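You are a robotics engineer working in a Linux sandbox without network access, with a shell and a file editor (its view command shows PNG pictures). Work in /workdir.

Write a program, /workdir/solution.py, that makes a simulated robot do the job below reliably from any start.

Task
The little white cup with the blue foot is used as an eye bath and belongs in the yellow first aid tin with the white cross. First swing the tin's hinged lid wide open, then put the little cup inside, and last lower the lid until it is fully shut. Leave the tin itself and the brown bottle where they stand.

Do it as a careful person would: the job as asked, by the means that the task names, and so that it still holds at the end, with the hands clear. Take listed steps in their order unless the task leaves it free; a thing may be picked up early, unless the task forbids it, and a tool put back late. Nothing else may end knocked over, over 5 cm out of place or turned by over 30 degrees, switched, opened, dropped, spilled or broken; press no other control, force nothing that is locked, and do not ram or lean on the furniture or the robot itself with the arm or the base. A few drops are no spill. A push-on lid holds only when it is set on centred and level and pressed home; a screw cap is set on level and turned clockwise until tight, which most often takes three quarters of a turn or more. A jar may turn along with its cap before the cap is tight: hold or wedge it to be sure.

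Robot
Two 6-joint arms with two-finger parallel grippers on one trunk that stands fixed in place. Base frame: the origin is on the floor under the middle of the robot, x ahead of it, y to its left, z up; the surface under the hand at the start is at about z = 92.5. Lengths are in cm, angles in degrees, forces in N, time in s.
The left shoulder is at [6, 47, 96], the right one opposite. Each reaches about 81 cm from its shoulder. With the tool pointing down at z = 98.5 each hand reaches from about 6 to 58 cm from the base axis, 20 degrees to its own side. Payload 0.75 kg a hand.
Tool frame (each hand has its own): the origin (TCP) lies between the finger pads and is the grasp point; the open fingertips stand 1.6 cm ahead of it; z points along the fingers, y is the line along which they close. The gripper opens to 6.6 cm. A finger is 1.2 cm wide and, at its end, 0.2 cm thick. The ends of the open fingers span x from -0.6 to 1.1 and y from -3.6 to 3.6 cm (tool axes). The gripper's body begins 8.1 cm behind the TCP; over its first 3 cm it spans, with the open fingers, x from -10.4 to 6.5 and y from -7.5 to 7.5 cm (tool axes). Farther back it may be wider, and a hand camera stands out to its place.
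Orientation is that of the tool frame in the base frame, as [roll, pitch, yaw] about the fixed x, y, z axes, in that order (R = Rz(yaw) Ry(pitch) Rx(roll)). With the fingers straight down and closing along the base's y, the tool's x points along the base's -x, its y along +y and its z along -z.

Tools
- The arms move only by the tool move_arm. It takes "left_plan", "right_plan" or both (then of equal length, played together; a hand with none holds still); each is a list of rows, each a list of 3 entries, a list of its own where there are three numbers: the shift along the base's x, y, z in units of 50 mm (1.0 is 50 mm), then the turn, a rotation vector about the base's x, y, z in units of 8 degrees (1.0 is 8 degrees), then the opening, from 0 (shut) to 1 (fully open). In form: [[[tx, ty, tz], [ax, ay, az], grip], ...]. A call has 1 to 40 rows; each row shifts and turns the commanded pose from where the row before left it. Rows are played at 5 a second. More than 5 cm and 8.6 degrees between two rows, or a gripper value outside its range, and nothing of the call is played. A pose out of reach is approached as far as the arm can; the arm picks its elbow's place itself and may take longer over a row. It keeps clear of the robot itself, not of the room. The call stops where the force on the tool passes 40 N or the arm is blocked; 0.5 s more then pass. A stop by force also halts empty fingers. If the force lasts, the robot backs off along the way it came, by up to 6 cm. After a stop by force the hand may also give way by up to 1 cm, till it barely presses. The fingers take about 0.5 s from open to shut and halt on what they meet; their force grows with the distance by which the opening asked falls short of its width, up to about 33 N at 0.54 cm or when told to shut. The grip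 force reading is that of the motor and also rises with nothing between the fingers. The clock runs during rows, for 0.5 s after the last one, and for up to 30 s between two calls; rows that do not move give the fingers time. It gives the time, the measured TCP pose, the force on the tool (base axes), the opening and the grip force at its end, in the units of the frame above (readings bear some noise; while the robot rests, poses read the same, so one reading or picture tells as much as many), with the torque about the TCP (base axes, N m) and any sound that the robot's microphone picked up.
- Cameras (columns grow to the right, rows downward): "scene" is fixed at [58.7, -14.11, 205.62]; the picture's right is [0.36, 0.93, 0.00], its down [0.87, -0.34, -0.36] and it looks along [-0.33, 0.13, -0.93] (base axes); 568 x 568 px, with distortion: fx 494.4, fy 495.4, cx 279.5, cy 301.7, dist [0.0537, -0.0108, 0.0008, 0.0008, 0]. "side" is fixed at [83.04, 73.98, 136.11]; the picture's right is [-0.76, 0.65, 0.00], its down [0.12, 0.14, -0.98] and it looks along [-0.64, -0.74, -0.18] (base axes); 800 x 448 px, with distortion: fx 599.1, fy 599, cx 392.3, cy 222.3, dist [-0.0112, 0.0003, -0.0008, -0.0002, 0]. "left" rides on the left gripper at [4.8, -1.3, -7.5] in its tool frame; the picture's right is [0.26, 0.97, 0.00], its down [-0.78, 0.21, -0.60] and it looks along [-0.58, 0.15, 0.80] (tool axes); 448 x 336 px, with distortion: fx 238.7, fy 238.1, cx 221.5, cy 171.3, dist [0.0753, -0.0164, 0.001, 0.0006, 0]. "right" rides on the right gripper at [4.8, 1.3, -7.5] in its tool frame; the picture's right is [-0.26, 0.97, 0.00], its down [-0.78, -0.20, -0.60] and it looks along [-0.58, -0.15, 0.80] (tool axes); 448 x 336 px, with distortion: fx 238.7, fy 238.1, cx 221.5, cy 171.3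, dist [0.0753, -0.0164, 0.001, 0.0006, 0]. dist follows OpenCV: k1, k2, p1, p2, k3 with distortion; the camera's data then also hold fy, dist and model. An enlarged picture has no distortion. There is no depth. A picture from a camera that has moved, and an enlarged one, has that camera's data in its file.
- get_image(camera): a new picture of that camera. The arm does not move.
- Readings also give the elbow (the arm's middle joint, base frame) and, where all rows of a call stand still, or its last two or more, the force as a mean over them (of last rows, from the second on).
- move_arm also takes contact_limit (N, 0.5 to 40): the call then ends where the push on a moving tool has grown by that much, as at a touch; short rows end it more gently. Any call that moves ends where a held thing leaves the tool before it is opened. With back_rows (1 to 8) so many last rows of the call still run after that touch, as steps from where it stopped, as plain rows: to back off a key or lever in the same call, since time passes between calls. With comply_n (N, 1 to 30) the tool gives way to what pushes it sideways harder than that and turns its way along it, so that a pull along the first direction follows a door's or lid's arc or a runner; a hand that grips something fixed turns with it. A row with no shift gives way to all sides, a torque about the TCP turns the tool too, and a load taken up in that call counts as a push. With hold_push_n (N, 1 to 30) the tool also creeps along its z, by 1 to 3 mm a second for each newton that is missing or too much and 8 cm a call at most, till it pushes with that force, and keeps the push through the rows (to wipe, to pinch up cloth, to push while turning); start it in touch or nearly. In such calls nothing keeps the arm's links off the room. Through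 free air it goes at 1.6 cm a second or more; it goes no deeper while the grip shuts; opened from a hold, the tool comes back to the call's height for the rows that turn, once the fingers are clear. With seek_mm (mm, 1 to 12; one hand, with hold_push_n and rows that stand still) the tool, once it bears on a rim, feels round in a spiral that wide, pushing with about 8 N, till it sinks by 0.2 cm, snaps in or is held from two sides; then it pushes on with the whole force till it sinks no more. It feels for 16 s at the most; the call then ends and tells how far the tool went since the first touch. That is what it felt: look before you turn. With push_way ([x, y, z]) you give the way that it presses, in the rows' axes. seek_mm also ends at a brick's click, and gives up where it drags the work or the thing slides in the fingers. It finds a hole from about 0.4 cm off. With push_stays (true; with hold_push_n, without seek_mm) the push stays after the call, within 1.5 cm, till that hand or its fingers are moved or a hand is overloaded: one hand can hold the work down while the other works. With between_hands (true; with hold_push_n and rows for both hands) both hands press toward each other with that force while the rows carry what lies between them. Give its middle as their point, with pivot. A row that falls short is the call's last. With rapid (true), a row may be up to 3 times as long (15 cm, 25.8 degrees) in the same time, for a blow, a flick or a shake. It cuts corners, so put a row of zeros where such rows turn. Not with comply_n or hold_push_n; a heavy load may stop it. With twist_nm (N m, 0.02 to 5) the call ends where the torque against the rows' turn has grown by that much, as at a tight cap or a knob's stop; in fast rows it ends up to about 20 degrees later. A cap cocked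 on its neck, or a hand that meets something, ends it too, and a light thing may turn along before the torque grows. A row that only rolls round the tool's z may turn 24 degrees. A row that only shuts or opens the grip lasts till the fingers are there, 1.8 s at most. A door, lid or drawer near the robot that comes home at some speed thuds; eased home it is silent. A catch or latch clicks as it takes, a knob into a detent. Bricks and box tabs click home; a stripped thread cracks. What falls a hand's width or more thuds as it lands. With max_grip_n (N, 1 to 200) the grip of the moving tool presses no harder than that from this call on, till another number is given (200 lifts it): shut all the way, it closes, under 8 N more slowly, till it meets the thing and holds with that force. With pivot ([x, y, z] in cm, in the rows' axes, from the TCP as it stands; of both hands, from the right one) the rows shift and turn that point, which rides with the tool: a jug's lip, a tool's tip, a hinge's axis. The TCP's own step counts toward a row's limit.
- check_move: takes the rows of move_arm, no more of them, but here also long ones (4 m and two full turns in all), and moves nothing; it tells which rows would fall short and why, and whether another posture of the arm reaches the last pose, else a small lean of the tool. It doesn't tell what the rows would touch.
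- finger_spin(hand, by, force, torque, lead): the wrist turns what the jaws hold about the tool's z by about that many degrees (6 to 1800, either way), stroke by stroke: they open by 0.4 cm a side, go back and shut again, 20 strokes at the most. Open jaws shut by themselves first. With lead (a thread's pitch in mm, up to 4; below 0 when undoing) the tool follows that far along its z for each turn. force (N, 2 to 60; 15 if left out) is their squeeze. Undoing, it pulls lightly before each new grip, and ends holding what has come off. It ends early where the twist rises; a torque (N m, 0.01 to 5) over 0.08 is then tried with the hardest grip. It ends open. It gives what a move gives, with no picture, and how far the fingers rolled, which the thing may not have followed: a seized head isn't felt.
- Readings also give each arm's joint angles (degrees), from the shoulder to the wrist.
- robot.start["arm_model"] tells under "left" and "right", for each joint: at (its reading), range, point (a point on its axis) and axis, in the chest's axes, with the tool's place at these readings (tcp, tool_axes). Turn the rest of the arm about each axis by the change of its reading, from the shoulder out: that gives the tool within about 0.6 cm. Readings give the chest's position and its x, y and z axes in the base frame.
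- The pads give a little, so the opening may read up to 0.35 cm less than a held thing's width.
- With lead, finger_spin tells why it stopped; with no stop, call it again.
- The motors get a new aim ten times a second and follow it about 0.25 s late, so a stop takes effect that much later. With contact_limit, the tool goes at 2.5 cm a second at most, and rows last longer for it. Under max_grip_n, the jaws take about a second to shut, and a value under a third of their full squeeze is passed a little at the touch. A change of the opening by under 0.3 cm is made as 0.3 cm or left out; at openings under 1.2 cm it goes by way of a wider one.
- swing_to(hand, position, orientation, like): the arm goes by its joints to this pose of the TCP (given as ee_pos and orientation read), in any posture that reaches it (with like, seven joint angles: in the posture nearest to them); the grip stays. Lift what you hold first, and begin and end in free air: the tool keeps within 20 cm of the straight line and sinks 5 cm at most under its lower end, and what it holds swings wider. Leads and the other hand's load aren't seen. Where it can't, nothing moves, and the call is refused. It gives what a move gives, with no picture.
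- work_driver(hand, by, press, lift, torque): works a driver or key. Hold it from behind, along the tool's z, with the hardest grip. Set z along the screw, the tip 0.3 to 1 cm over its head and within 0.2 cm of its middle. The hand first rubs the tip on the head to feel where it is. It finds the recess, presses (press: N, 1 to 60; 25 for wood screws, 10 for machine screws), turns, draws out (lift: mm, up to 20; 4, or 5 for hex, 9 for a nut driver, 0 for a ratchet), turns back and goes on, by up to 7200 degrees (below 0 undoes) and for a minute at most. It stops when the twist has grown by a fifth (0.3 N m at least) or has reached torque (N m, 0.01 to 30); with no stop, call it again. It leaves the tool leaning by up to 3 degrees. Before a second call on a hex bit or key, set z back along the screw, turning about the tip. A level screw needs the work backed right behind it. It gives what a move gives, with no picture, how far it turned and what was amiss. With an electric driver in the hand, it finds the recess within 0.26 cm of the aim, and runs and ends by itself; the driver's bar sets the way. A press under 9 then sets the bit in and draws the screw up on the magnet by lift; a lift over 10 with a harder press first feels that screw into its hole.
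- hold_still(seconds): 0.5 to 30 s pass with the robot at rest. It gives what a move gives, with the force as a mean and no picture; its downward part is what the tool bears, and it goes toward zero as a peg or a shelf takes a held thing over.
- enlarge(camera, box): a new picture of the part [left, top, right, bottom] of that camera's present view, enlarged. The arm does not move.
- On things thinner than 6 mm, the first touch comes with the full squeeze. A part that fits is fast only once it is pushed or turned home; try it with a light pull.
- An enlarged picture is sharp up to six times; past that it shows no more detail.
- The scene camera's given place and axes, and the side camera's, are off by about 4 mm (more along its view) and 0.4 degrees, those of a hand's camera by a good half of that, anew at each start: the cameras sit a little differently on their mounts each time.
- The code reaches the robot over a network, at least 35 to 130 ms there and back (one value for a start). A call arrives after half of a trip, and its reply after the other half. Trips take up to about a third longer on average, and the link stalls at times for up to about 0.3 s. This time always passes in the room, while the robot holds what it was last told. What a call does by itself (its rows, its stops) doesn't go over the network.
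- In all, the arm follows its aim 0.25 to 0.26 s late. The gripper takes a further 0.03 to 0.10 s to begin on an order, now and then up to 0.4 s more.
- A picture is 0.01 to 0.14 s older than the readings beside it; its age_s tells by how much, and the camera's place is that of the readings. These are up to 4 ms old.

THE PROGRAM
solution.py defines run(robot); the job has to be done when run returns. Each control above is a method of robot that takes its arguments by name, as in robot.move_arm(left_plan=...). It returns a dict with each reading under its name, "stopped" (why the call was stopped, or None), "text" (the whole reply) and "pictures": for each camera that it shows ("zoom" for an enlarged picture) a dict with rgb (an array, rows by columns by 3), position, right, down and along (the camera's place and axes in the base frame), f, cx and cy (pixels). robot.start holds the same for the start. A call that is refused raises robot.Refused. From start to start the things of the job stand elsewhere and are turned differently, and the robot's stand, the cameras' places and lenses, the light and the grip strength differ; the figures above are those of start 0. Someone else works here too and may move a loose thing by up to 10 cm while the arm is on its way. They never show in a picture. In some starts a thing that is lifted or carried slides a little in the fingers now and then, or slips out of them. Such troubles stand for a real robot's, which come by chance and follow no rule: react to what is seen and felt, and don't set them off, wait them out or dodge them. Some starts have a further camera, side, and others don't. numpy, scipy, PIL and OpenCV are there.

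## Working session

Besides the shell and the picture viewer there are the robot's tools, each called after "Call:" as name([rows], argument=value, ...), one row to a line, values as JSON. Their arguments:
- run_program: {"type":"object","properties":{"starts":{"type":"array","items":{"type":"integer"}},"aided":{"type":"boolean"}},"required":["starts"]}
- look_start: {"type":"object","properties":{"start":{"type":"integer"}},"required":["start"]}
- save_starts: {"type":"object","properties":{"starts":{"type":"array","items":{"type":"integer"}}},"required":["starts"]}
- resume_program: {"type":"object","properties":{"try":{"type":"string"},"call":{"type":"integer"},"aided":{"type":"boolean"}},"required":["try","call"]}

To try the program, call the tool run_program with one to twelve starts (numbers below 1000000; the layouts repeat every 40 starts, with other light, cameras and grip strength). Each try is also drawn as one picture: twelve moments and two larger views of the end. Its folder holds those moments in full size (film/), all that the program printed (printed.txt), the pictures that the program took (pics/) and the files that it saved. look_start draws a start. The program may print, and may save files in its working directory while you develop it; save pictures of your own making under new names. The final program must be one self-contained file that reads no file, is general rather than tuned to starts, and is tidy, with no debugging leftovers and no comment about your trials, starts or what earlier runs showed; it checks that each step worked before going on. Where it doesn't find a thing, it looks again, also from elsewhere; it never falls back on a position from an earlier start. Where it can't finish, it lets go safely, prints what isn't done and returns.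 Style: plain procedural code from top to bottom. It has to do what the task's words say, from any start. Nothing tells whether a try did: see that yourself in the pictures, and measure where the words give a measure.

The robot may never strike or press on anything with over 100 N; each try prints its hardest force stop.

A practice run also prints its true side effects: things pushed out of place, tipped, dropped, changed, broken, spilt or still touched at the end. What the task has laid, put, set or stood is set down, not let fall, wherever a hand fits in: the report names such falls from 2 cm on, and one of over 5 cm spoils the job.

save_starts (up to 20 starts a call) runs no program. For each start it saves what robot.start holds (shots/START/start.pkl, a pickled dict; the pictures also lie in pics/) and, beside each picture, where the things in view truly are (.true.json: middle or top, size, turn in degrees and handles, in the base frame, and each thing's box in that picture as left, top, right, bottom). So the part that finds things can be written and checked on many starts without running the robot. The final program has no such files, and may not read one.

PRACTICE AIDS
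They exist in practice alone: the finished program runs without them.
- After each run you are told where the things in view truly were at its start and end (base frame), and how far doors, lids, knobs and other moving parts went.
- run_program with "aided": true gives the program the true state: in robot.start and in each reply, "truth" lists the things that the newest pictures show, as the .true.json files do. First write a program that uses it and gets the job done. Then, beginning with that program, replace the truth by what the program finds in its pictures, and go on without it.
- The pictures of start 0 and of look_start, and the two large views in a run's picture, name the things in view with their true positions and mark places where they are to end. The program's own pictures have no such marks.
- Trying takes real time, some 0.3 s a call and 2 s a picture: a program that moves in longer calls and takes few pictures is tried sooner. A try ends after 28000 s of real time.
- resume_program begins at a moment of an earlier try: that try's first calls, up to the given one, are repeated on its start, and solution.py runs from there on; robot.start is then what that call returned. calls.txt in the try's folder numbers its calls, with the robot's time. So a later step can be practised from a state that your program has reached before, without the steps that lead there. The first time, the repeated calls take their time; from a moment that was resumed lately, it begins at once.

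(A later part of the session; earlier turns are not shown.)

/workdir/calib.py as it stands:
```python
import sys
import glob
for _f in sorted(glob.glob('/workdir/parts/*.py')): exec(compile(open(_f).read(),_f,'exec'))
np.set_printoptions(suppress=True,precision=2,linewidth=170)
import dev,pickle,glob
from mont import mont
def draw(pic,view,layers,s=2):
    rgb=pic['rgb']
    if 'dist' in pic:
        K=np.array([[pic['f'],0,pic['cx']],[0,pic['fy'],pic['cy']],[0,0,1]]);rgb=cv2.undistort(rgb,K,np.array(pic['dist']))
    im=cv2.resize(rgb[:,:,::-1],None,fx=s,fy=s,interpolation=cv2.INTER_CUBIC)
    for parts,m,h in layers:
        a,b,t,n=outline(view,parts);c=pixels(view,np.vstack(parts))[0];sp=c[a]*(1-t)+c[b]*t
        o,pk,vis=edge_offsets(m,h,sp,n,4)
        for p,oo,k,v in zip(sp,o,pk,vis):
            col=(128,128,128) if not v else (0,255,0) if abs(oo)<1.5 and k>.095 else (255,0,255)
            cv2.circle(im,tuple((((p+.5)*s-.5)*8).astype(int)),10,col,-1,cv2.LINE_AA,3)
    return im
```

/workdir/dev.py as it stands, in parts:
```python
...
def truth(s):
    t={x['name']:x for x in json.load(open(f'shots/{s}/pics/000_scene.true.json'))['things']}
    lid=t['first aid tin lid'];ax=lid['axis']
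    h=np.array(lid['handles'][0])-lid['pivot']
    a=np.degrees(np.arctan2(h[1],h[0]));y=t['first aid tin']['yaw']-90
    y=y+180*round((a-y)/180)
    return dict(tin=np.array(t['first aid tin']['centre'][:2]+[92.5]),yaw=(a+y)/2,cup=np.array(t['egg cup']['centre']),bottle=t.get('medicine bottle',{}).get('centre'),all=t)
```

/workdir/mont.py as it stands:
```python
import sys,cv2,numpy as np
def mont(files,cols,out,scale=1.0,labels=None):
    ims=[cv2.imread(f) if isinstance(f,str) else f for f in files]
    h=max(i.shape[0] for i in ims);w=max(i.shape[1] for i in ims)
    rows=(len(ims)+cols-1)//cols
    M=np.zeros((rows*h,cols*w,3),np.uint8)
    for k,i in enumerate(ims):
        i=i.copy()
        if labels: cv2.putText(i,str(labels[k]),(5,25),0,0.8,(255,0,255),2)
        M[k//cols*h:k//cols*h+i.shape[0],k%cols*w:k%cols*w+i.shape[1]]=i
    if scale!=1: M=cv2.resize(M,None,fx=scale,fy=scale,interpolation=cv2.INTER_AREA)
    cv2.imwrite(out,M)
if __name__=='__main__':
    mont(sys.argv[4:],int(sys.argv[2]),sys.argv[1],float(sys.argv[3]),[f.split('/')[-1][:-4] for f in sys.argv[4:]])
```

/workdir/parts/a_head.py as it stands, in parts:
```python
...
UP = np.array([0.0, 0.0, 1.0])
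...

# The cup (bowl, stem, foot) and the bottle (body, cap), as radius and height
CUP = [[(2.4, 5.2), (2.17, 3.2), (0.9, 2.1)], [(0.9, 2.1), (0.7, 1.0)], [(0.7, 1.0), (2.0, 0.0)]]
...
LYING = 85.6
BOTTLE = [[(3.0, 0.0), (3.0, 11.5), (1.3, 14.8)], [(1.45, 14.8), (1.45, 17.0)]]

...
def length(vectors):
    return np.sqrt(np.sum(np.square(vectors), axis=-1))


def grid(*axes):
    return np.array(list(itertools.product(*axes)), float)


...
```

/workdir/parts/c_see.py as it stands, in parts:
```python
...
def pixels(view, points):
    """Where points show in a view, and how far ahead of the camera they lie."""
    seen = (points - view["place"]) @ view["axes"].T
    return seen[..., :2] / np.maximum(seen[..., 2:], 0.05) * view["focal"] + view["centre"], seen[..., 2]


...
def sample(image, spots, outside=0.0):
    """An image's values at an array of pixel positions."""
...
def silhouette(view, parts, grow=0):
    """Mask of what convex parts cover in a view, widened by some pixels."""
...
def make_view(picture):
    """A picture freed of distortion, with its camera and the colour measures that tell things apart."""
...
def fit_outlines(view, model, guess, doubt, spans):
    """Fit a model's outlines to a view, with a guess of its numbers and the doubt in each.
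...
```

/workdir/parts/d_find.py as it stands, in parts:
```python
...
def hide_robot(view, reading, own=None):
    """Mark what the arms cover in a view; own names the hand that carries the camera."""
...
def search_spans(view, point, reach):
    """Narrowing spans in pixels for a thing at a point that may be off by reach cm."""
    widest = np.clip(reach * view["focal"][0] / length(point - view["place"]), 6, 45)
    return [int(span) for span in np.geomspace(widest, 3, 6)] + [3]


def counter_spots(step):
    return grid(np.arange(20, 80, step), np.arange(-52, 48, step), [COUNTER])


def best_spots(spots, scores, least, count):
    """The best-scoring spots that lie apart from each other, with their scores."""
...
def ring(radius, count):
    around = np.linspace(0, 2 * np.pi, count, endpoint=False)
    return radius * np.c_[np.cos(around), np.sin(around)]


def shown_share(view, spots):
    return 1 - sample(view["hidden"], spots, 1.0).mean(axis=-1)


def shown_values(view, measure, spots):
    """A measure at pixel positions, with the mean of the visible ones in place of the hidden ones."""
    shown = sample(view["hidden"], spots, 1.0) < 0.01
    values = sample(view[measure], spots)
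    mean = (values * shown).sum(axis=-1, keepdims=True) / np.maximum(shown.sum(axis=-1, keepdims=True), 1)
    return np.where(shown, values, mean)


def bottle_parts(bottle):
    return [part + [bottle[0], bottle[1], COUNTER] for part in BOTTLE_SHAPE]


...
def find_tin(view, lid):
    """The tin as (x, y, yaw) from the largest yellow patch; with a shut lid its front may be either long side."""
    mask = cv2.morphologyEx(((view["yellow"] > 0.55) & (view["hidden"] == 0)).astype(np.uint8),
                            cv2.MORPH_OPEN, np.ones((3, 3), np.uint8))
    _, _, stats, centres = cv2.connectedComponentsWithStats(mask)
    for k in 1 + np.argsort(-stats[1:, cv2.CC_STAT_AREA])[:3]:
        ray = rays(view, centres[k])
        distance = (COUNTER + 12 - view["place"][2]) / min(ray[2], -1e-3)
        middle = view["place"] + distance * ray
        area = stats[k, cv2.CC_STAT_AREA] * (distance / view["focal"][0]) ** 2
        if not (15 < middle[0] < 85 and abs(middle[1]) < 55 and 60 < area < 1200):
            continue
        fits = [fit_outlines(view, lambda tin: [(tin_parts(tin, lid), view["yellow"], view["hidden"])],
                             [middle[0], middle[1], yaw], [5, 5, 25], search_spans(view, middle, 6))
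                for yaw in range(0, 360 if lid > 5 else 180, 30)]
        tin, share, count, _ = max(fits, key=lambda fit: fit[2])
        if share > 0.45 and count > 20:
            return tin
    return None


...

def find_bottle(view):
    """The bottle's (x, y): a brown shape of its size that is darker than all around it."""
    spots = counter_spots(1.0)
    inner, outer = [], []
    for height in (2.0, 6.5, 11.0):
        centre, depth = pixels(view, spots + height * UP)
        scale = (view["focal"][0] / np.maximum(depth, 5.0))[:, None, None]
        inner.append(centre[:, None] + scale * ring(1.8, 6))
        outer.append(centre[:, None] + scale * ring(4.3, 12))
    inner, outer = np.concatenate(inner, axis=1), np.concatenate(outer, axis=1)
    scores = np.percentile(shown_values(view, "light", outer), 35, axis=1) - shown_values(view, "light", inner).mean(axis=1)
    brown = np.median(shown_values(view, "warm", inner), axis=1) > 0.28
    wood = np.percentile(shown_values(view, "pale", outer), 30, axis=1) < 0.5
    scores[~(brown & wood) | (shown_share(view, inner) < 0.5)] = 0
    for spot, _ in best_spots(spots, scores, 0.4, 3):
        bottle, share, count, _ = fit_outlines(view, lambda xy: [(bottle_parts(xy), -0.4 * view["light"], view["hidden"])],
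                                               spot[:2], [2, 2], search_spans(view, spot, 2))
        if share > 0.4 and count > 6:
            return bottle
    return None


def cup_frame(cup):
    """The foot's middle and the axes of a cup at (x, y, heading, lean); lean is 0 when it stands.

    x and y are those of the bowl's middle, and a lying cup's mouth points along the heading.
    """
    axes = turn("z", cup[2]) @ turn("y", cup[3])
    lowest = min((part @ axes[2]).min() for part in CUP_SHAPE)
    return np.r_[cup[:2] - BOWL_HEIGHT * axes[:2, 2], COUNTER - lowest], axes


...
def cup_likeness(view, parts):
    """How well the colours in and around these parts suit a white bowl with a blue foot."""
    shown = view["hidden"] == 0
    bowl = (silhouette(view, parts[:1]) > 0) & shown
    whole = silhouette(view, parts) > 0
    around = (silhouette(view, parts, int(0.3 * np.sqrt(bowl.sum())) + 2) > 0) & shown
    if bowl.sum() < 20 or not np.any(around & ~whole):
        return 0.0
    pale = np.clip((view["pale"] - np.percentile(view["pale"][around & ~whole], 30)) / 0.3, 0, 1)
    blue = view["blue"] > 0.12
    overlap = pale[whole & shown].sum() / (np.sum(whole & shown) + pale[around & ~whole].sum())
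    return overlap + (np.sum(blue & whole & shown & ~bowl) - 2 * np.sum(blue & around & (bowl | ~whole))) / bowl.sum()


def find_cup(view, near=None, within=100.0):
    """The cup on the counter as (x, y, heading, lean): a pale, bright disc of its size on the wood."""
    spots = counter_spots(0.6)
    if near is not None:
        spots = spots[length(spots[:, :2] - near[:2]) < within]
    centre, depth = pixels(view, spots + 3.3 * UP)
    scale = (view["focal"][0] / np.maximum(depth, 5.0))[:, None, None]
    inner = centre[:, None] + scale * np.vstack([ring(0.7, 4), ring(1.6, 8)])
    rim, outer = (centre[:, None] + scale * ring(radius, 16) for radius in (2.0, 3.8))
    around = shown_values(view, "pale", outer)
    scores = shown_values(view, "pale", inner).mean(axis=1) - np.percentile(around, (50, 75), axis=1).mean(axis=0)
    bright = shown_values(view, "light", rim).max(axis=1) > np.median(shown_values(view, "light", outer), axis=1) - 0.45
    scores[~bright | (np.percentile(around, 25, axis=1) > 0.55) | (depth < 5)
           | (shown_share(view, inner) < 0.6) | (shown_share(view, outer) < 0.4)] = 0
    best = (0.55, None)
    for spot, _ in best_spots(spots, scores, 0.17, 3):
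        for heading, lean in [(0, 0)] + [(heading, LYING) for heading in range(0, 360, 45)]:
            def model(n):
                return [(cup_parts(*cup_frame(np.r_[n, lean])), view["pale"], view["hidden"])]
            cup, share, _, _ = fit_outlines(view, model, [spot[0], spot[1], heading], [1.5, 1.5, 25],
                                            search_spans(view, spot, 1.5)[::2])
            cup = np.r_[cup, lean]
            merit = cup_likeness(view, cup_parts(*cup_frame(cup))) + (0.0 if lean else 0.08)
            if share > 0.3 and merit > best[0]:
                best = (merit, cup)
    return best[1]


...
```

```bash
cd /workdir; python3 - <<'EOF'
import re
s=open('parts/d_find.py').read()
s=s.replace('view["yellow"] > 0.55','view["yellow"] > 0.4')
s=s.replace('return grid(np.arange(20, 80, step), np.arange(-52, 48, step), [COUNTER])','return grid(np.arange(22, 76, step), np.arange(-50, 45, step), [COUNTER])')
old=s[s.index('    for spot, _ in best_spots(spots, scores, 0.4, 3):'):s.index('def cup_frame')]
new='''    best = (0.3, None)
    for spot, _ in best_spots(spots, scores, 0.25, 10):
        bottle, share, _, _ = fit_outlines(view, lambda xy: [(bottle_parts(xy), -0.4 * view["light"], view["hidden"])],
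                                           spot[:2], [2, 2], search_spans(view, spot, 2))
        inside, around = in_and_around(view, bottle_parts(bottle))
        if share > 0.2 and inside.sum() > 40 and around.any():
            wood = around & is_wood(view)
            darker = np.median(view["light"][around]) - np.percentile(view["light"][inside], 70)
            merit = min(darker, 0.7) * wood.sum() / around.sum() + 0.2 * share
            if merit > best[0]:
                best = (merit, bottle)
    return best[1]


'''
s=s.replace(old,new)
s=s.replace('''def bottle_parts(bottle):''','''def in_and_around(view, parts):
    """Masks of what shows of convex parts, and of a band around them."""
    shown, inside = view["hidden"] == 0, silhouette(view, parts) > 0
    band = silhouette(view, parts, int(0.2 * np.sqrt(inside.sum())) + 3) > 0
    return inside & shown, band & shown & ~inside


def is_wood(view):
    return (view["yellow"] > 0.17) & (view["yellow"] < 0.4) & (view["pale"] > 0.2) & (view["pale"] < 0.55)


def bottle_parts(bottle):''')
s=s.replace('''    wood = np.percentile(shown_values(view, "pale", outer), 30, axis=1) < 0.5
    scores[~(brown & wood) |''','''    on_wood = sample(is_wood(view).astype(np.float32), outer).mean(axis=1) > 0.35
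    scores[~(brown & on_wood) |''')
s=s.replace('''            wood = around & is_wood(view)
''','').replace('min(darker, 0.7) * wood.sum() / around.sum()','min(darker, 0.7) * is_wood(view)[around].mean()')
old=s[s.index('    shown = view["hidden"] == 0\n    bowl ='):s.index('def find_cup')]
new='''    inside, around = in_and_around(view, parts)
    bowl = inside & (silhouette(view, parts[:1]) > 0)
    if bowl.sum() < 20 or not around.any():
        return 0.0
    pale = np.clip((view["pale"] - np.percentile(view["pale"][around], 30)) / 0.3, 0, 1)
    blue = view["blue"] > 0.12
    overlap = pale[inside].sum() / (inside.sum() + pale[around].sum())
    colour = (np.sum(blue & inside & ~bowl) - 2 * np.sum(blue & (bowl | around))) / bowl.sum()
    return (overlap + colour) * min(1.0, 0.4 + is_wood(view)[around].mean())


'''
s=s.replace(old,new)
s=s.replace('''            if share > 0.3 and merit > best[0]:
                best = (merit, cup)''','''            DBG.append((merit,share,cup))
            if share > 0.3 and merit > best[0]:
                best = (merit, cup)''')
s=s.replace('''            if merit > best[0]:
                best = (merit, bottle)''','''            DBG.append((merit,share,bottle))
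            if merit > best[0]:
                best = (merit, bottle)''')
open('parts/d_find.py','w').write(s)
EOF
cat > g.py <<'EOF'
from calib import *
import calib
for s in range(60):
    d=pickle.load(open(f'shots/{s}/start.pkl','rb'));t=dev.truth(s)
    v=make_view(d['pictures']['scene']);hide_robot(v,d)
    tin=find_tin(v,0)
    e=tin[:2]-t['tin'][:2]
    calib.DBG=[];b=find_bottle(v);B=sorted(calib.DBG,key=lambda x:-x[0])
    calib.DBG=[];c=find_cup(v);C=sorted(calib.DBG,key=lambda x:-x[0])
    def top(B):
        if not B: return '-'
        o=[x for x in B if length(x[2][:2]-B[0][2][:2])>5]
        return f"{B[0][0]:.2f}/{o[0][0] if o else 0:.2f}"
    print(s,'tin',e.round(1),round((tin[2]-t['yaw']+90)%180-90,1),'bottle',None if b is None else (b if t['bottle'] is None else b-t['bottle'][:2]-e).round(1),top(B),'cup',None if c is None else ((c[:2]-t['cup'][:2]-e).round(1),c[3]),top(C))
EOF
python3 g.py
```

```text
0 tin [-0.6  0.3] 0.2 bottle [0.9 0.3] 0.75/0.00 cup (array([0.9, 0.2]), np.float64(0.0)) 0.93/0.61
1 tin [ 0.3 -0.4] 0.4 bottle None 0.26/0.00 cup (array([0.2, 0.2]), np.float64(0.0)) 0.85/0.51
2 tin [0.6 0.2] -0.8 bottle [-1.   0.3] 0.67/0.00 cup (array([-0.9,  0.3]), np.float64(0.0)) 0.91/0.36
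3 tin [-0.9 -0.2] 0.1 bottle [51.4 -2.5] 0.70/0.00 cup (array([0.3, 0.1]), np.float64(0.0)) 1.01/0.50
4 tin [-0.6 -0.7] -1.6 bottle None 0.30/0.23 cup (array([-0.4,  0.1]), np.float64(0.0)) 0.86/0.61
5 tin [0.2 0. ] -0.8 bottle [-0.9  0.5] 0.59/0.08 cup (array([-0.6,  0.5]), np.float64(0.0)) 0.96/0.47
6 tin [-0.3 -0.7] -0.1 bottle [56.8 -7.6] 0.77/0.00 cup (array([-0.,  0.]), np.float64(0.0)) 0.83/0.60
7 tin [-0.2 -0. ] 0.1 bottle [-0.2  0.9] 0.70/0.08 cup (array([-0. ,  0.7]), np.float64(0.0)) 0.93/0.49
8 tin [-0.4  0.7] 0.4 bottle [1.5 0.5] 0.56/0.00 cup (array([ 0.3, -0.1]), np.float64(0.0)) 0.98/0.54
9 tin [-0.2 -0. ] -0.8 bottle None 0.06/0.02 cup (array([-0.1,  0.4]), np.float64(0.0)) 0.65/0.54
10 tin [ 1.  -0.6] -0.4 bottle [-0.5  0.6] 0.70/0.21 cup (array([-0.3,  0.4]), np.float64(0.0)) 0.98/0.43
11 tin [-0.1 -0.4] 0.5 bottle [ 65.2 -15.5] 0.61/0.00 cup (array([ 0.1, -0.1]), np.float64(0.0)) 0.95/0.60
12 tin [-0.1 -0.3] 0.1 bottle [0.3 0.9] 0.83/0.00 cup (array([0.3, 0.6]), np.float64(0.0)) 0.98/0.34
13 tin [-0.5 -0.6] -0.2 bottle [0.2 0.4] 0.79/0.00 cup (array([0.1, 0.1]), np.float64(0.0)) 0.89/0.00
14 tin [ 0.3 -0.3] -0.2 bottle None 0.08/0.00 cup (array([ 0.1, -0.1]), np.float64(0.0)) 1.05/0.00
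15 tin [0.6 0.7] 0.4 bottle [52.4 -3.7] 0.64/0.11 cup (array([-0.1,  0.2]), np.float64(0.0)) 0.97/0.54
16 tin [-1.  -0.1] -0.6 bottle [0.5 0.1] 0.69/0.07 cup (array([ 0.4, -0.2]), np.float64(0.0)) 0.88/0.70
17 tin [-0.8  0.1] 1.2 bottle [0.3 0.3] 0.76/0.00 cup (array([0. , 0.1]), np.float64(0.0)) 0.87/0.58
18 tin [-0.2 -0.1] -0.2 bottle [0.3 0. ] 0.33/0.00 cup (array([-0.3,  0.5]), np.float64(0.0)) 0.97/0.48
19 tin [-0.4 -0.8] -0.5 bottle None - cup (array([-0.3, -0.1]), np.float64(0.0)) 1.00/0.35
20 tin [-0.4 -0.5] 0.4 bottle [0.1 0.9] 0.59/0.00 cup (array([0.3, 0.6]), np.float64(0.0)) 0.97/0.50
21 tin [ 0.3 -1.3] -1.0 bottle [0.3 0.6] 0.68/0.00 cup (array([0.2, 0.5]), np.float64(0.0)) 0.94/0.52
22 tin [ 0.2 -0.5] 0.3 bottle [-0.4 -1.5] 0.37/0.06 cup (array([-0.1,  0.5]), np.float64(0.0)) 0.93/0.59
23 tin [-1.1  1.2] -0.3 bottle [ 66.  -13.8] 0.62/0.00 cup (array([-0.1,  0.1]), np.float64(0.0)) 1.00/0.56
24 tin [-0.7 -1. ] -0.3 bottle [61.2 -9.3] 0.70/0.00 cup (array([-0.4,  0.1]), np.float64(0.0)) 0.97/0.59
25 tin [-0.8 -0.5] -0.0 bottle [-2.5  1.8] 0.38/0.13 cup (array([-0.1,  0.1]), np.float64(0.0)) 0.92/0.30
26 tin [-1.3 -1.2] 0.0 bottle [-1.2  1.6] 0.67/0.20 cup (array([-0.1,  0.3]), np.float64(0.0)) 0.95/0.54
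27 tin [0.3 0.5] -0.3 bottle [ 0.5 -0. ] 0.72/0.00 cup (array([0.5, 0. ]), np.float64(0.0)) 0.99/0.72
28 tin [-0.3  0.1] -0.3 bottle [ 56.5 -12.6] 0.80/0.00 cup (array([-0.1, -0.3]), np.float64(0.0)) 1.01/0.58
29 tin [ 0.1 -0.9] -0.6 bottle [ 60.7 -11.6] 0.61/0.12 cup (array([-0.4,  0.1]), np.float64(0.0)) 0.80/0.52
30 tin [ 0.2 -0.6] 0.1 bottle [-0.7 -1.6] 0.43/0.07 cup (array([0.3, 0.1]), np.float64(0.0)) 0.93/0.44
31 tin [ 0.4 -0.4] 0.4 bottle None 0.29/0.10 cup (array([0.2, 0.4]), np.float64(0.0)) 0.92/0.00
32 tin [-0.5 -1. ] -0.2 bottle None 0.22/0.10 cup (array([0.1, 0.5]), np.float64(0.0)) 0.91/0.44
33 tin [-0.3  0.5] -0.0 bottle [-0.1  0.1] 0.85/0.00 cup (array([-0.2, -0.2]), np.float64(0.0)) 0.97/0.44
34 tin [ 0.1 -0.6] -0.2 bottle None 0.17/0.00 cup (array([0.1, 0.4]), np.float64(0.0)) 1.00/0.64
35 tin [-0.5  0.3] -0.2 bottle [0.3 0.1] 0.78/0.11 cup (array([0. , 0.1]), np.float64(0.0)) 0.93/0.67
36 tin [-0.2 -0.1] 0.2 bottle [0.6 0.3] 0.80/0.00 cup (array([ 0.5, -0.3]), np.float64(0.0)) 0.89/0.67
37 tin [ 0.7 -0. ] -0.1 bottle [52.4 -7.3] 0.49/0.00 cup (array([-0.3,  0.1]), np.float64(0.0)) 0.98/0.57
38 tin [-1.   0.4] -0.5 bottle [-0.  -0.1] 0.86/0.00 cup (array([-0.1, -0.2]), np.float64(0.0)) 0.82/0.72
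39 tin [ 0.4 -0.2] 0.0 bottle None 0.09/0.00 cup (array([0.2, 0.1]), np.float64(0.0)) 0.96/0.64
40 tin [-0.4 -0.4] -0.1 bottle [0.1 0.3] 0.50/0.00 cup (array([0.2, 0. ]), np.float64(0.0)) 1.01/0.58
41 tin [-1.5  0.1] 0.6 bottle None 0.07/0.00 cup (array([0. , 0.2]), np.float64(0.0)) 0.94/0.44
42 tin [ 0.2 -0.7] 0.6 bottle None - cup (array([ 0.5, -0.1]), np.float64(0.0)) 0.84/0.46
43 tin [-0.6  0.3] -0.2 bottle [52.2 -2.2] 0.61/0.22 cup (array([0.4, 0.1]), np.float64(0.0)) 0.89/0.67
44 tin [ 0.7 -0.4] -0.4 bottle [ 0.7 -1.9] 0.52/0.00 cup (array([-0.3,  0.2]), np.float64(0.0)) 0.99/0.46
45 tin [-0.5 -0.2] -0.3 bottle [ 0.2 -0.1] 0.81/0.00 cup (array([-0. , -0.4]), np.float64(0.0)) 0.95/0.48
46 tin [-0.8  0.1] -0.0 bottle [56.3 -6.8] 0.69/0.16 cup (array([0. , 0.1]), np.float64(0.0)) 0.94/0.70
47 tin [-0.  -1.6] -0.3 bottle [-0.2  0.7] 0.62/0.00 cup (array([-0. ,  0.4]), np.float64(0.0)) 0.99/0.52
48 tin [-0.9 -0.1] 0.2 bottle [-0.   0.2] 0.58/0.00 cup (array([0.1, 0.2]), np.float64(0.0)) 0.95/0.51
49 tin [-0.1 -1. ] -0.2 bottle [-0.1  0.7] 0.85/0.00 cup (array([-0.1,  0.6]), np.float64(0.0)) 0.90/0.41
50 tin [-0.5  0.1] 0.1 bottle [-0.5  0.8] 0.47/0.00 cup (array([-0.4,  0.7]), np.float64(0.0)) 0.94/0.60
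51 tin [0.4 0.5] 0.1 bottle [ 65.3 -14.2] 0.32/0.00 cup (array([-0. ,  0.4]), np.float64(0.0)) 0.96/0.81
52 tin [-0.3 -0.6] 0.7 bottle [0.1 0.5] 0.83/0.14 cup (array([-0. ,  0.1]), np.float64(0.0)) 0.89/0.00
53 tin [ 0.2 -0.3] -0.3 bottle [-0.1  0.4] 0.85/0.04 cup (array([ 0.2, -0.1]), np.float64(0.0)) 0.92/0.52
54 tin [-0.1 -0.4] -0.2 bottle None - cup (array([0.3, 0.1]), np.float64(0.0)) 0.93/0.64
55 tin [-0.8 -0.3] 0.4 bottle [51.5 -4.7] 0.84/0.00 cup (array([0.2, 0.1]), np.float64(0.0)) 0.96/0.45
56 tin [-0.7  0.1] 0.2 bottle [-0.1  0.5] 0.61/0.00 cup (array([0. , 0.2]), np.float64(0.0)) 0.94/0.50
57 tin [ 0.1 -0.2] 0.3 bottle [ 0.9 -2.2] 0.71/0.16 cup (array([ 0.4, -0. ]), np.float64(0.0)) 0.87/0.71
58 tin [ 0.3 -0.7] -0.2 bottle None 0.14/-0.21 cup (array([-0.3,  0.5]), np.float64(0.0)) 0.96/0.65
59 tin [-0.3  0.5] -0.1 bottle [-0.2 -0.1] 0.47/0.00 cup (array([-0.2, -0.1]), np.float64(0.0)) 0.98/0.59
```

```bash
cd /workdir; cat > g.py <<'EOF'
from calib import *
import calib
L=[];S=[1,4,9,14,31,32,34,39,41,58,22,25,57,44,33,45]
for s in S:
    d=pickle.load(open(f'shots/{s}/start.pkl','rb'));t=dev.truth(s)
    v=make_view(d['pictures']['scene']);hide_robot(v,d)
    calib.DBG=[];b=find_bottle(v);B=sorted(calib.DBG,key=lambda x:-x[0])
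    b=B[0][2]
    print(s,t['bottle'],[(round(x[0],2),round(x[1],2),x[2].round(1)) for x in B][:4])
    im=draw(d['pictures']['scene'],v,[(bottle_parts(b), -0.4 * v["light"], v["hidden"])],4)
    c=(pixels(v,np.r_[b,101])[0]*4).astype(int)
    L.append(im[max(c[1]-170,0):c[1]+170,max(c[0]-170,0):c[0]+170])
mont(L,6,'v/a.png',1,S)
EOF
python3 g.py
```

```text
1 None [(np.float64(0.26), np.float64(0.46), array([ 56.5, -15.5]))]
4 [47.7, -30.0, 101.0] [(np.float64(0.3), np.float64(0.21), array([ 48.5, -26.7])), (np.float64(0.23), np.float64(0.31), array([ 45.5, -32.9]))]
9 [51.9, -15.0, 101.0] [(np.float64(0.06), np.float64(0.38), array([ 49.2, -16.7])), (np.float64(0.02), np.float64(0.22), array([ 43.5, -13. ]))]
14 None [(np.float64(0.08), np.float64(0.34), array([ 75.5, -17.4]))]
31 None [(np.float64(0.29), np.float64(0.45), array([ 68.2, -26.9])), (np.float64(0.1), np.float64(0.34), array([ 70.6, -48.5])), (np.float64(0.1), np.float64(0.21), array([68.1,  8.1])), (np.float64(-0.28), np.float64(0.23), array([27.4,  0.3]))]
32 [62.0, -28.2, 101.0] [(np.float64(0.22), np.float64(0.22), array([ 63.2, -25.6])), (np.float64(0.1), np.float64(0.42), array([ 60.3, -30.7]))]
34 None [(np.float64(0.17), np.float64(0.52), array([59. , -5.6]))]
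39 [52.0, -34.5, 101.0] [(np.float64(0.09), np.float64(0.43), array([ 51.7, -36.8]))]
41 None [(np.float64(0.07), np.float64(0.37), array([ 56.8, -16.2]))]
58 [63.6, -25.0, 101.0] [(np.float64(0.14), np.float64(0.43), array([ 64.2, -27.7])), (np.float64(-0.21), np.float64(0.26), array([27.2, -0.5]))]
22 [52.0, -38.2, 101.0] [(np.float64(0.37), np.float64(0.34), array([ 51.9, -40.2])), (np.float64(0.06), np.float64(0.28), array([ 75. , -42.9])), (np.float64(0.06), np.float64(0.32), array([ 74. , -36.5]))]
25 [48.7, -15.0, 101.0] [(np.float64(0.38), np.float64(0.22), array([ 45.4, -13.7])), (np.float64(0.13), np.float64(0.24), array([ 25.4, -21.3])), (np.float64(0.12), np.float64(0.3), array([ 51.1, -16.5]))]
57 [62.0, -35.0, 101.0] [(np.float64(0.71), np.float64(0.44), array([ 63. , -37.4])), (np.float64(0.58), np.float64(0.3), array([ 63.3, -33.6])), (np.float64(0.16), np.float64(0.25), array([51.1, 10. ]))]
44 [47.7, -30.0, 101.0] [(np.float64(0.52), np.float64(0.36), array([ 49.1, -32.2]))]
33 [63.0, -30.0, 101.0] [(np.float64(0.85), np.float64(0.78), array([ 62.6, -29.4])), (np.float64(0.06), np.float64(0.29), array([ 62.4, -33. ]))]
45 [52.0, -29.6, 101.0] [(np.float64(0.81), np.float64(0.94), array([ 51.7, -29.9])), (np.float64(0.11), np.float64(0.25), array([ 48.3, -26.5])), (np.float64(0.03), np.float64(0.26), array([ 55.5, -32.8]))]
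```

View /workdir/v/a.png

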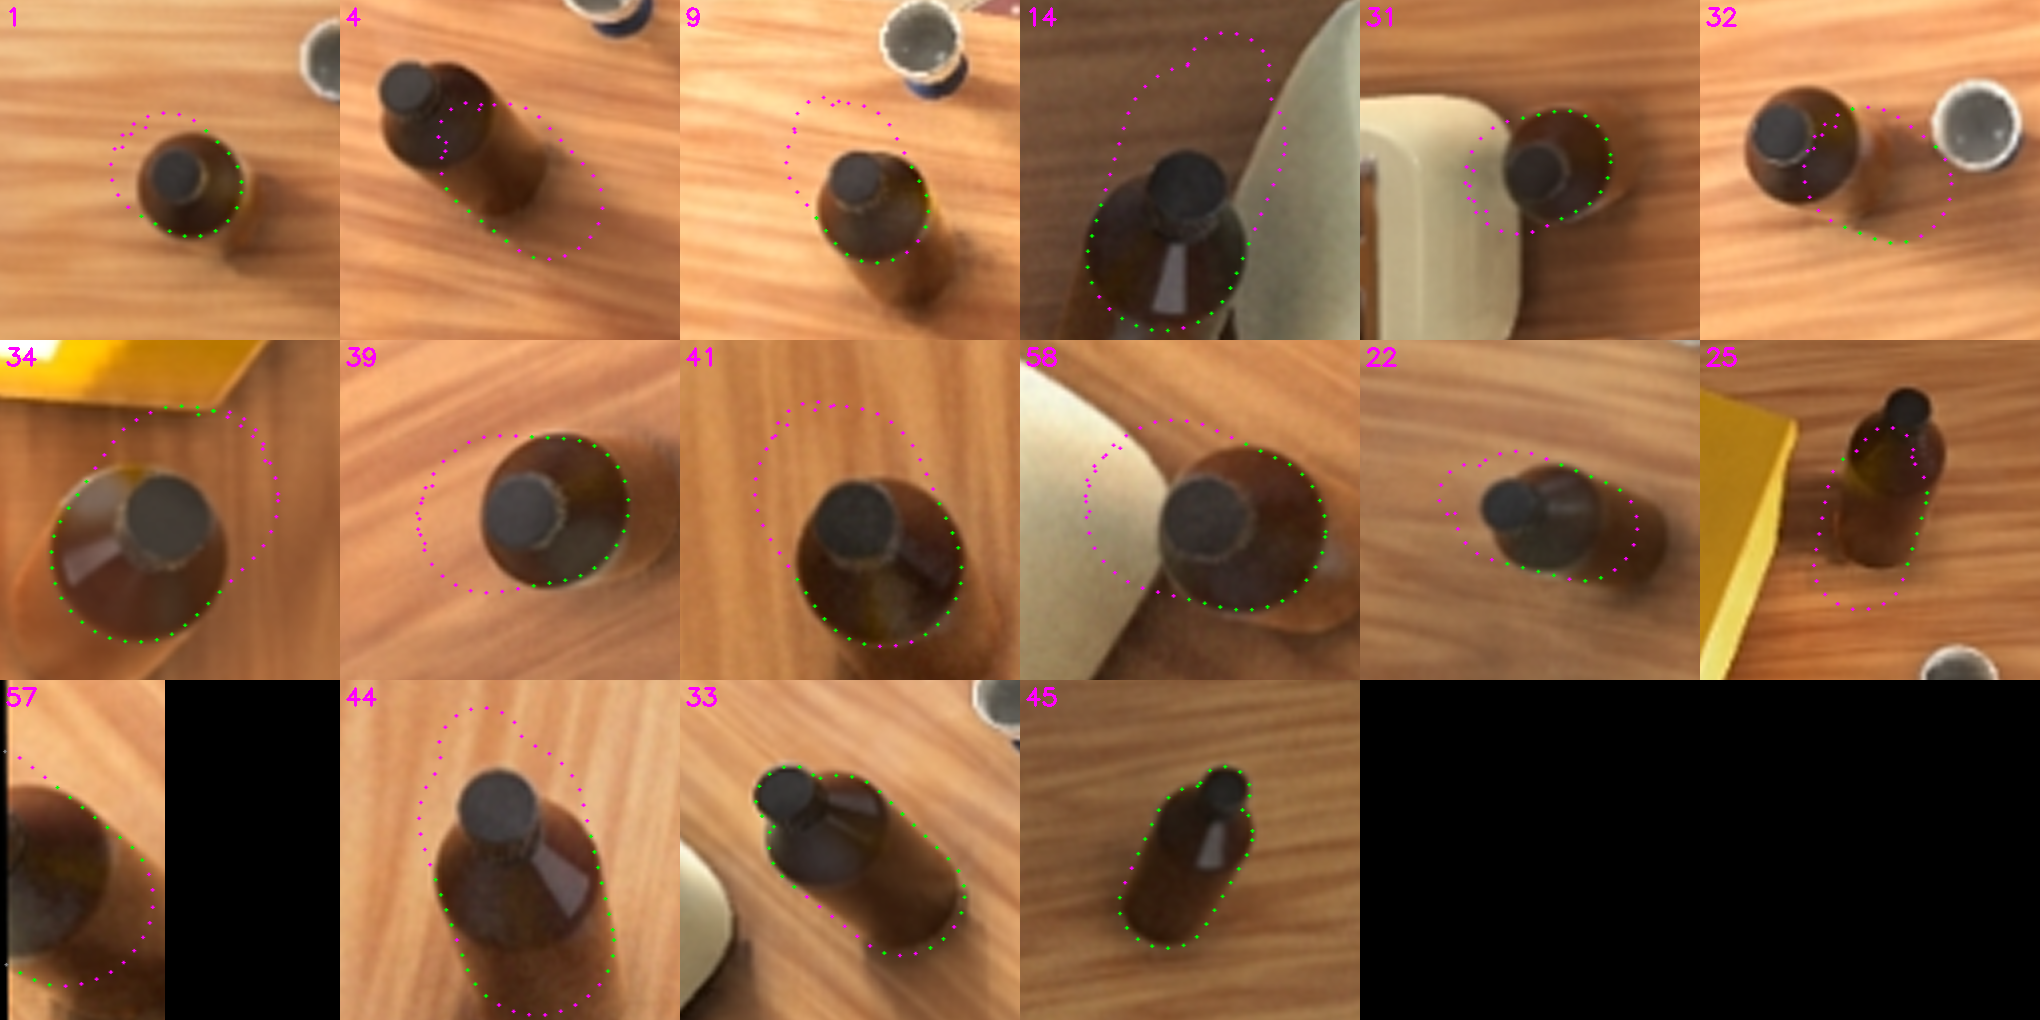

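```bash
cd /workdir; python3 - <<'EOF'
s=open('parts/a_head.py').read()
s=s.replace('''BOTTLE = [[(3.0, 0.0), (3.0, 11.5), (1.3, 14.8)], [(1.45, 14.8), (1.45, 17.0)]]''','''BOTTLE = [[(3.0, 0.0), (3.0, 11.2)], [(3.0, 11.2), (1.3, 14.8)], [(1.45, 14.8), (1.45, 17.0)]]''')
s=s.replace("the bottle (body, cap)","the bottle (body, shoulder, cap)")
open('parts/a_head.py','w').write(s)
s=open('parts/d_find.py').read()
old=s[s.index('def find_bottle'):s.index('def cup_frame')]
new='''def find_bottle(view):
    """The bottle's (x, y), by its dark shoulder and cap; the counter shows through its body."""
    spots = counter_spots(0.8)
    (shoulder, depth), (cap, _) = pixels(view, spots + 12.0 * UP), pixels(view, spots + 16.5 * UP)
    scale = (view["focal"][0] / np.maximum(depth, 5.0))[:, None, None]
    inner = np.concatenate([shoulder[:, None] + scale * ring(2.2, 10), cap[:, None] + scale * ring(0.9, 5)], axis=1)
    outer = shoulder[:, None] + scale * ring(4.3, 16)
    scores = np.percentile(shown_values(view, "light", outer), 35, axis=1) - shown_values(view, "light", inner).mean(axis=1)
    on_wood = sample(is_wood(view).astype(np.float32), outer).mean(axis=1) > 0.25
    scores[~on_wood | (shown_share(view, inner) < 0.5) | (depth < 5)] = 0
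    best = (0.45, None)
    for spot, _ in best_spots(spots, scores, 0.3, 8):
        bottle, share, _, _ = fit_outlines(view, lambda xy: [(bottle_parts(xy)[1:], -0.4 * view["light"], view["hidden"])],
                                           spot[:2], [1.5, 1.5], search_spans(view, spot, 1.5))
        inside, around = in_and_around(view, bottle_parts(bottle)[1:])
        if inside.sum() > 40 and around.any():
            darker = np.median(view["light"][around]) - np.percentile(view["light"][inside], 70)
            merit = min(darker, 0.6) * is_wood(view)[around].mean() + 0.4 * share
            DBG.append((merit,share,bottle))
            if merit > best[0]:
                best = (merit, bottle)
    return best[1]


'''
s=s.replace(old,new)
open('parts/d_find.py','w').write(s)
EOF
cat > g.py <<'EOF'
from calib import *
import calib
for s in range(60):
    d=pickle.load(open(f'shots/{s}/start.pkl','rb'));t=dev.truth(s)
    v=make_view(d['pictures']['scene']);hide_robot(v,d)
    calib.DBG=[];b=find_bottle(v);B=sorted(calib.DBG,key=lambda x:-x[0])
    def top(B):
        if not B: return '-'
        o=[x for x in B if length(x[2][:2]-B[0][2][:2])>5]
        return f"{B[0][0]:.2f}/{o[0][0] if o else 0:.2f}"
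    print(s,None if b is None else (b if t['bottle'] is None else b-t['bottle'][:2]).round(1),top(B),end=' | ')
EOF
python3 g.py
```

```text
0 [0.3 0.4] 1.00/0.26 | 1 [ 57.5 -14.1] 0.95/0.24 | 2 [-0.2  0.4] 0.92/0.09 | 3 [51.5 -2.5] 0.92/0.15 | 4 [-0.8 -0.4] 0.94/0.36 | 5 [-0.5  0.4] 1.00/0.16 | 6 [56.7 -7.7] 0.97/0.34 | 7 [-0.4  0.9] 0.88/0.17 | 8 [-0.1  0.7] 0.97/0.10 | 9 [-0.2  0.5] 0.95/0.30 | 10 [ 0.6 -0.2] 0.96/0.17 | 11 [ 65.2 -15.5] 0.86/0.08 | 12 [0.1 0.6] 0.91/0.12 | 13 [-0.3 -0.4] 0.95/0.20 | 14 [ 71.3 -15.5] 0.62/0.15 | 15 [52.5 -3.7] 1.00/0.23 | 16 [-0.6 -0.2] 0.98/0.24 | 17 [-0.6  0.4] 0.99/0.25 | 18 [-0.3  0.3] 0.71/0.11 | 19 None 0.31/0.28 | 20 [-0.3  0.3] 0.96/0.16 | 21 [ 0.5 -0.7] 0.97/0.18 | 22 [0.2 0.3] 0.92/0.23 | 23 [ 66.1 -13.7] 0.78/0.19 | 24 [60.9 -8.5] 1.00/0.16 | 25 [-0.9 -0.2] 0.85/0.55 | 26 [-1.5 -0.6] 0.87/0.55 | 27 [0.7 0.4] 1.00/0.22 | 28 [ 56.6 -12.7] 0.88/0.21 | 29 [ 61.9 -11. ] 1.00/0.20 | 30 [ 0.6 -0.3] 0.95/0.18 | 31 [ 67.8 -25. ] 0.67/0.21 | 32 [-0.2 -0.4] 0.99/0.19 | 33 [-0.4  0.5] 0.92/0.43 | 34 [57.2 -7.6] 0.65/0.23 | 35 [-0.3  0.3] 1.00/0.38 | 36 [0.4 0.1] 0.92/0.44 | 37 [52.5 -7.3] 1.00/0.09 | 38 [-1.1  0.2] 0.93/0.52 | 39 [ 0.6 -0.1] 0.98/0.27 | 40 [-0.  -0.3] 0.59/0.22 | 41 [ 55.6 -13.5] 0.90/0.15 | 42 None 0.15/0.12 | 43 [52.  -2.1] 0.94/0.31 | 44 [ 0.4 -0.1] 0.93/0.17 | 45 [-0.4 -0.3] 0.88/0.22 | 46 [56.3 -6.9] 1.00/0.29 | 47 [-0.1 -0.9] 0.91/0.23 | 48 [-0.7  0. ] 0.99/0.17 | 49 [-0.3 -0.4] 1.00/0.13 | 50 [-1.   0.8] 0.95/0.08 | 51 [ 65.4 -14.1] 0.81/0.09 | 52 [-0.2 -0.1] 0.89/0.25 | 53 [0.1 0.1] 0.92/0.20 | 54 None 0.22/0.17 | 55 [51.4 -4.8] 1.00/0.36 | 56 [-0.7  0.6] 0.97/0.12 | 57 [ 0.7 -0.1] 0.89/0.41 | 58 [ 0.2 -0.1] 0.77/0.18 | 59 [-0.4  0.4] 0.99/0.12 | 
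```

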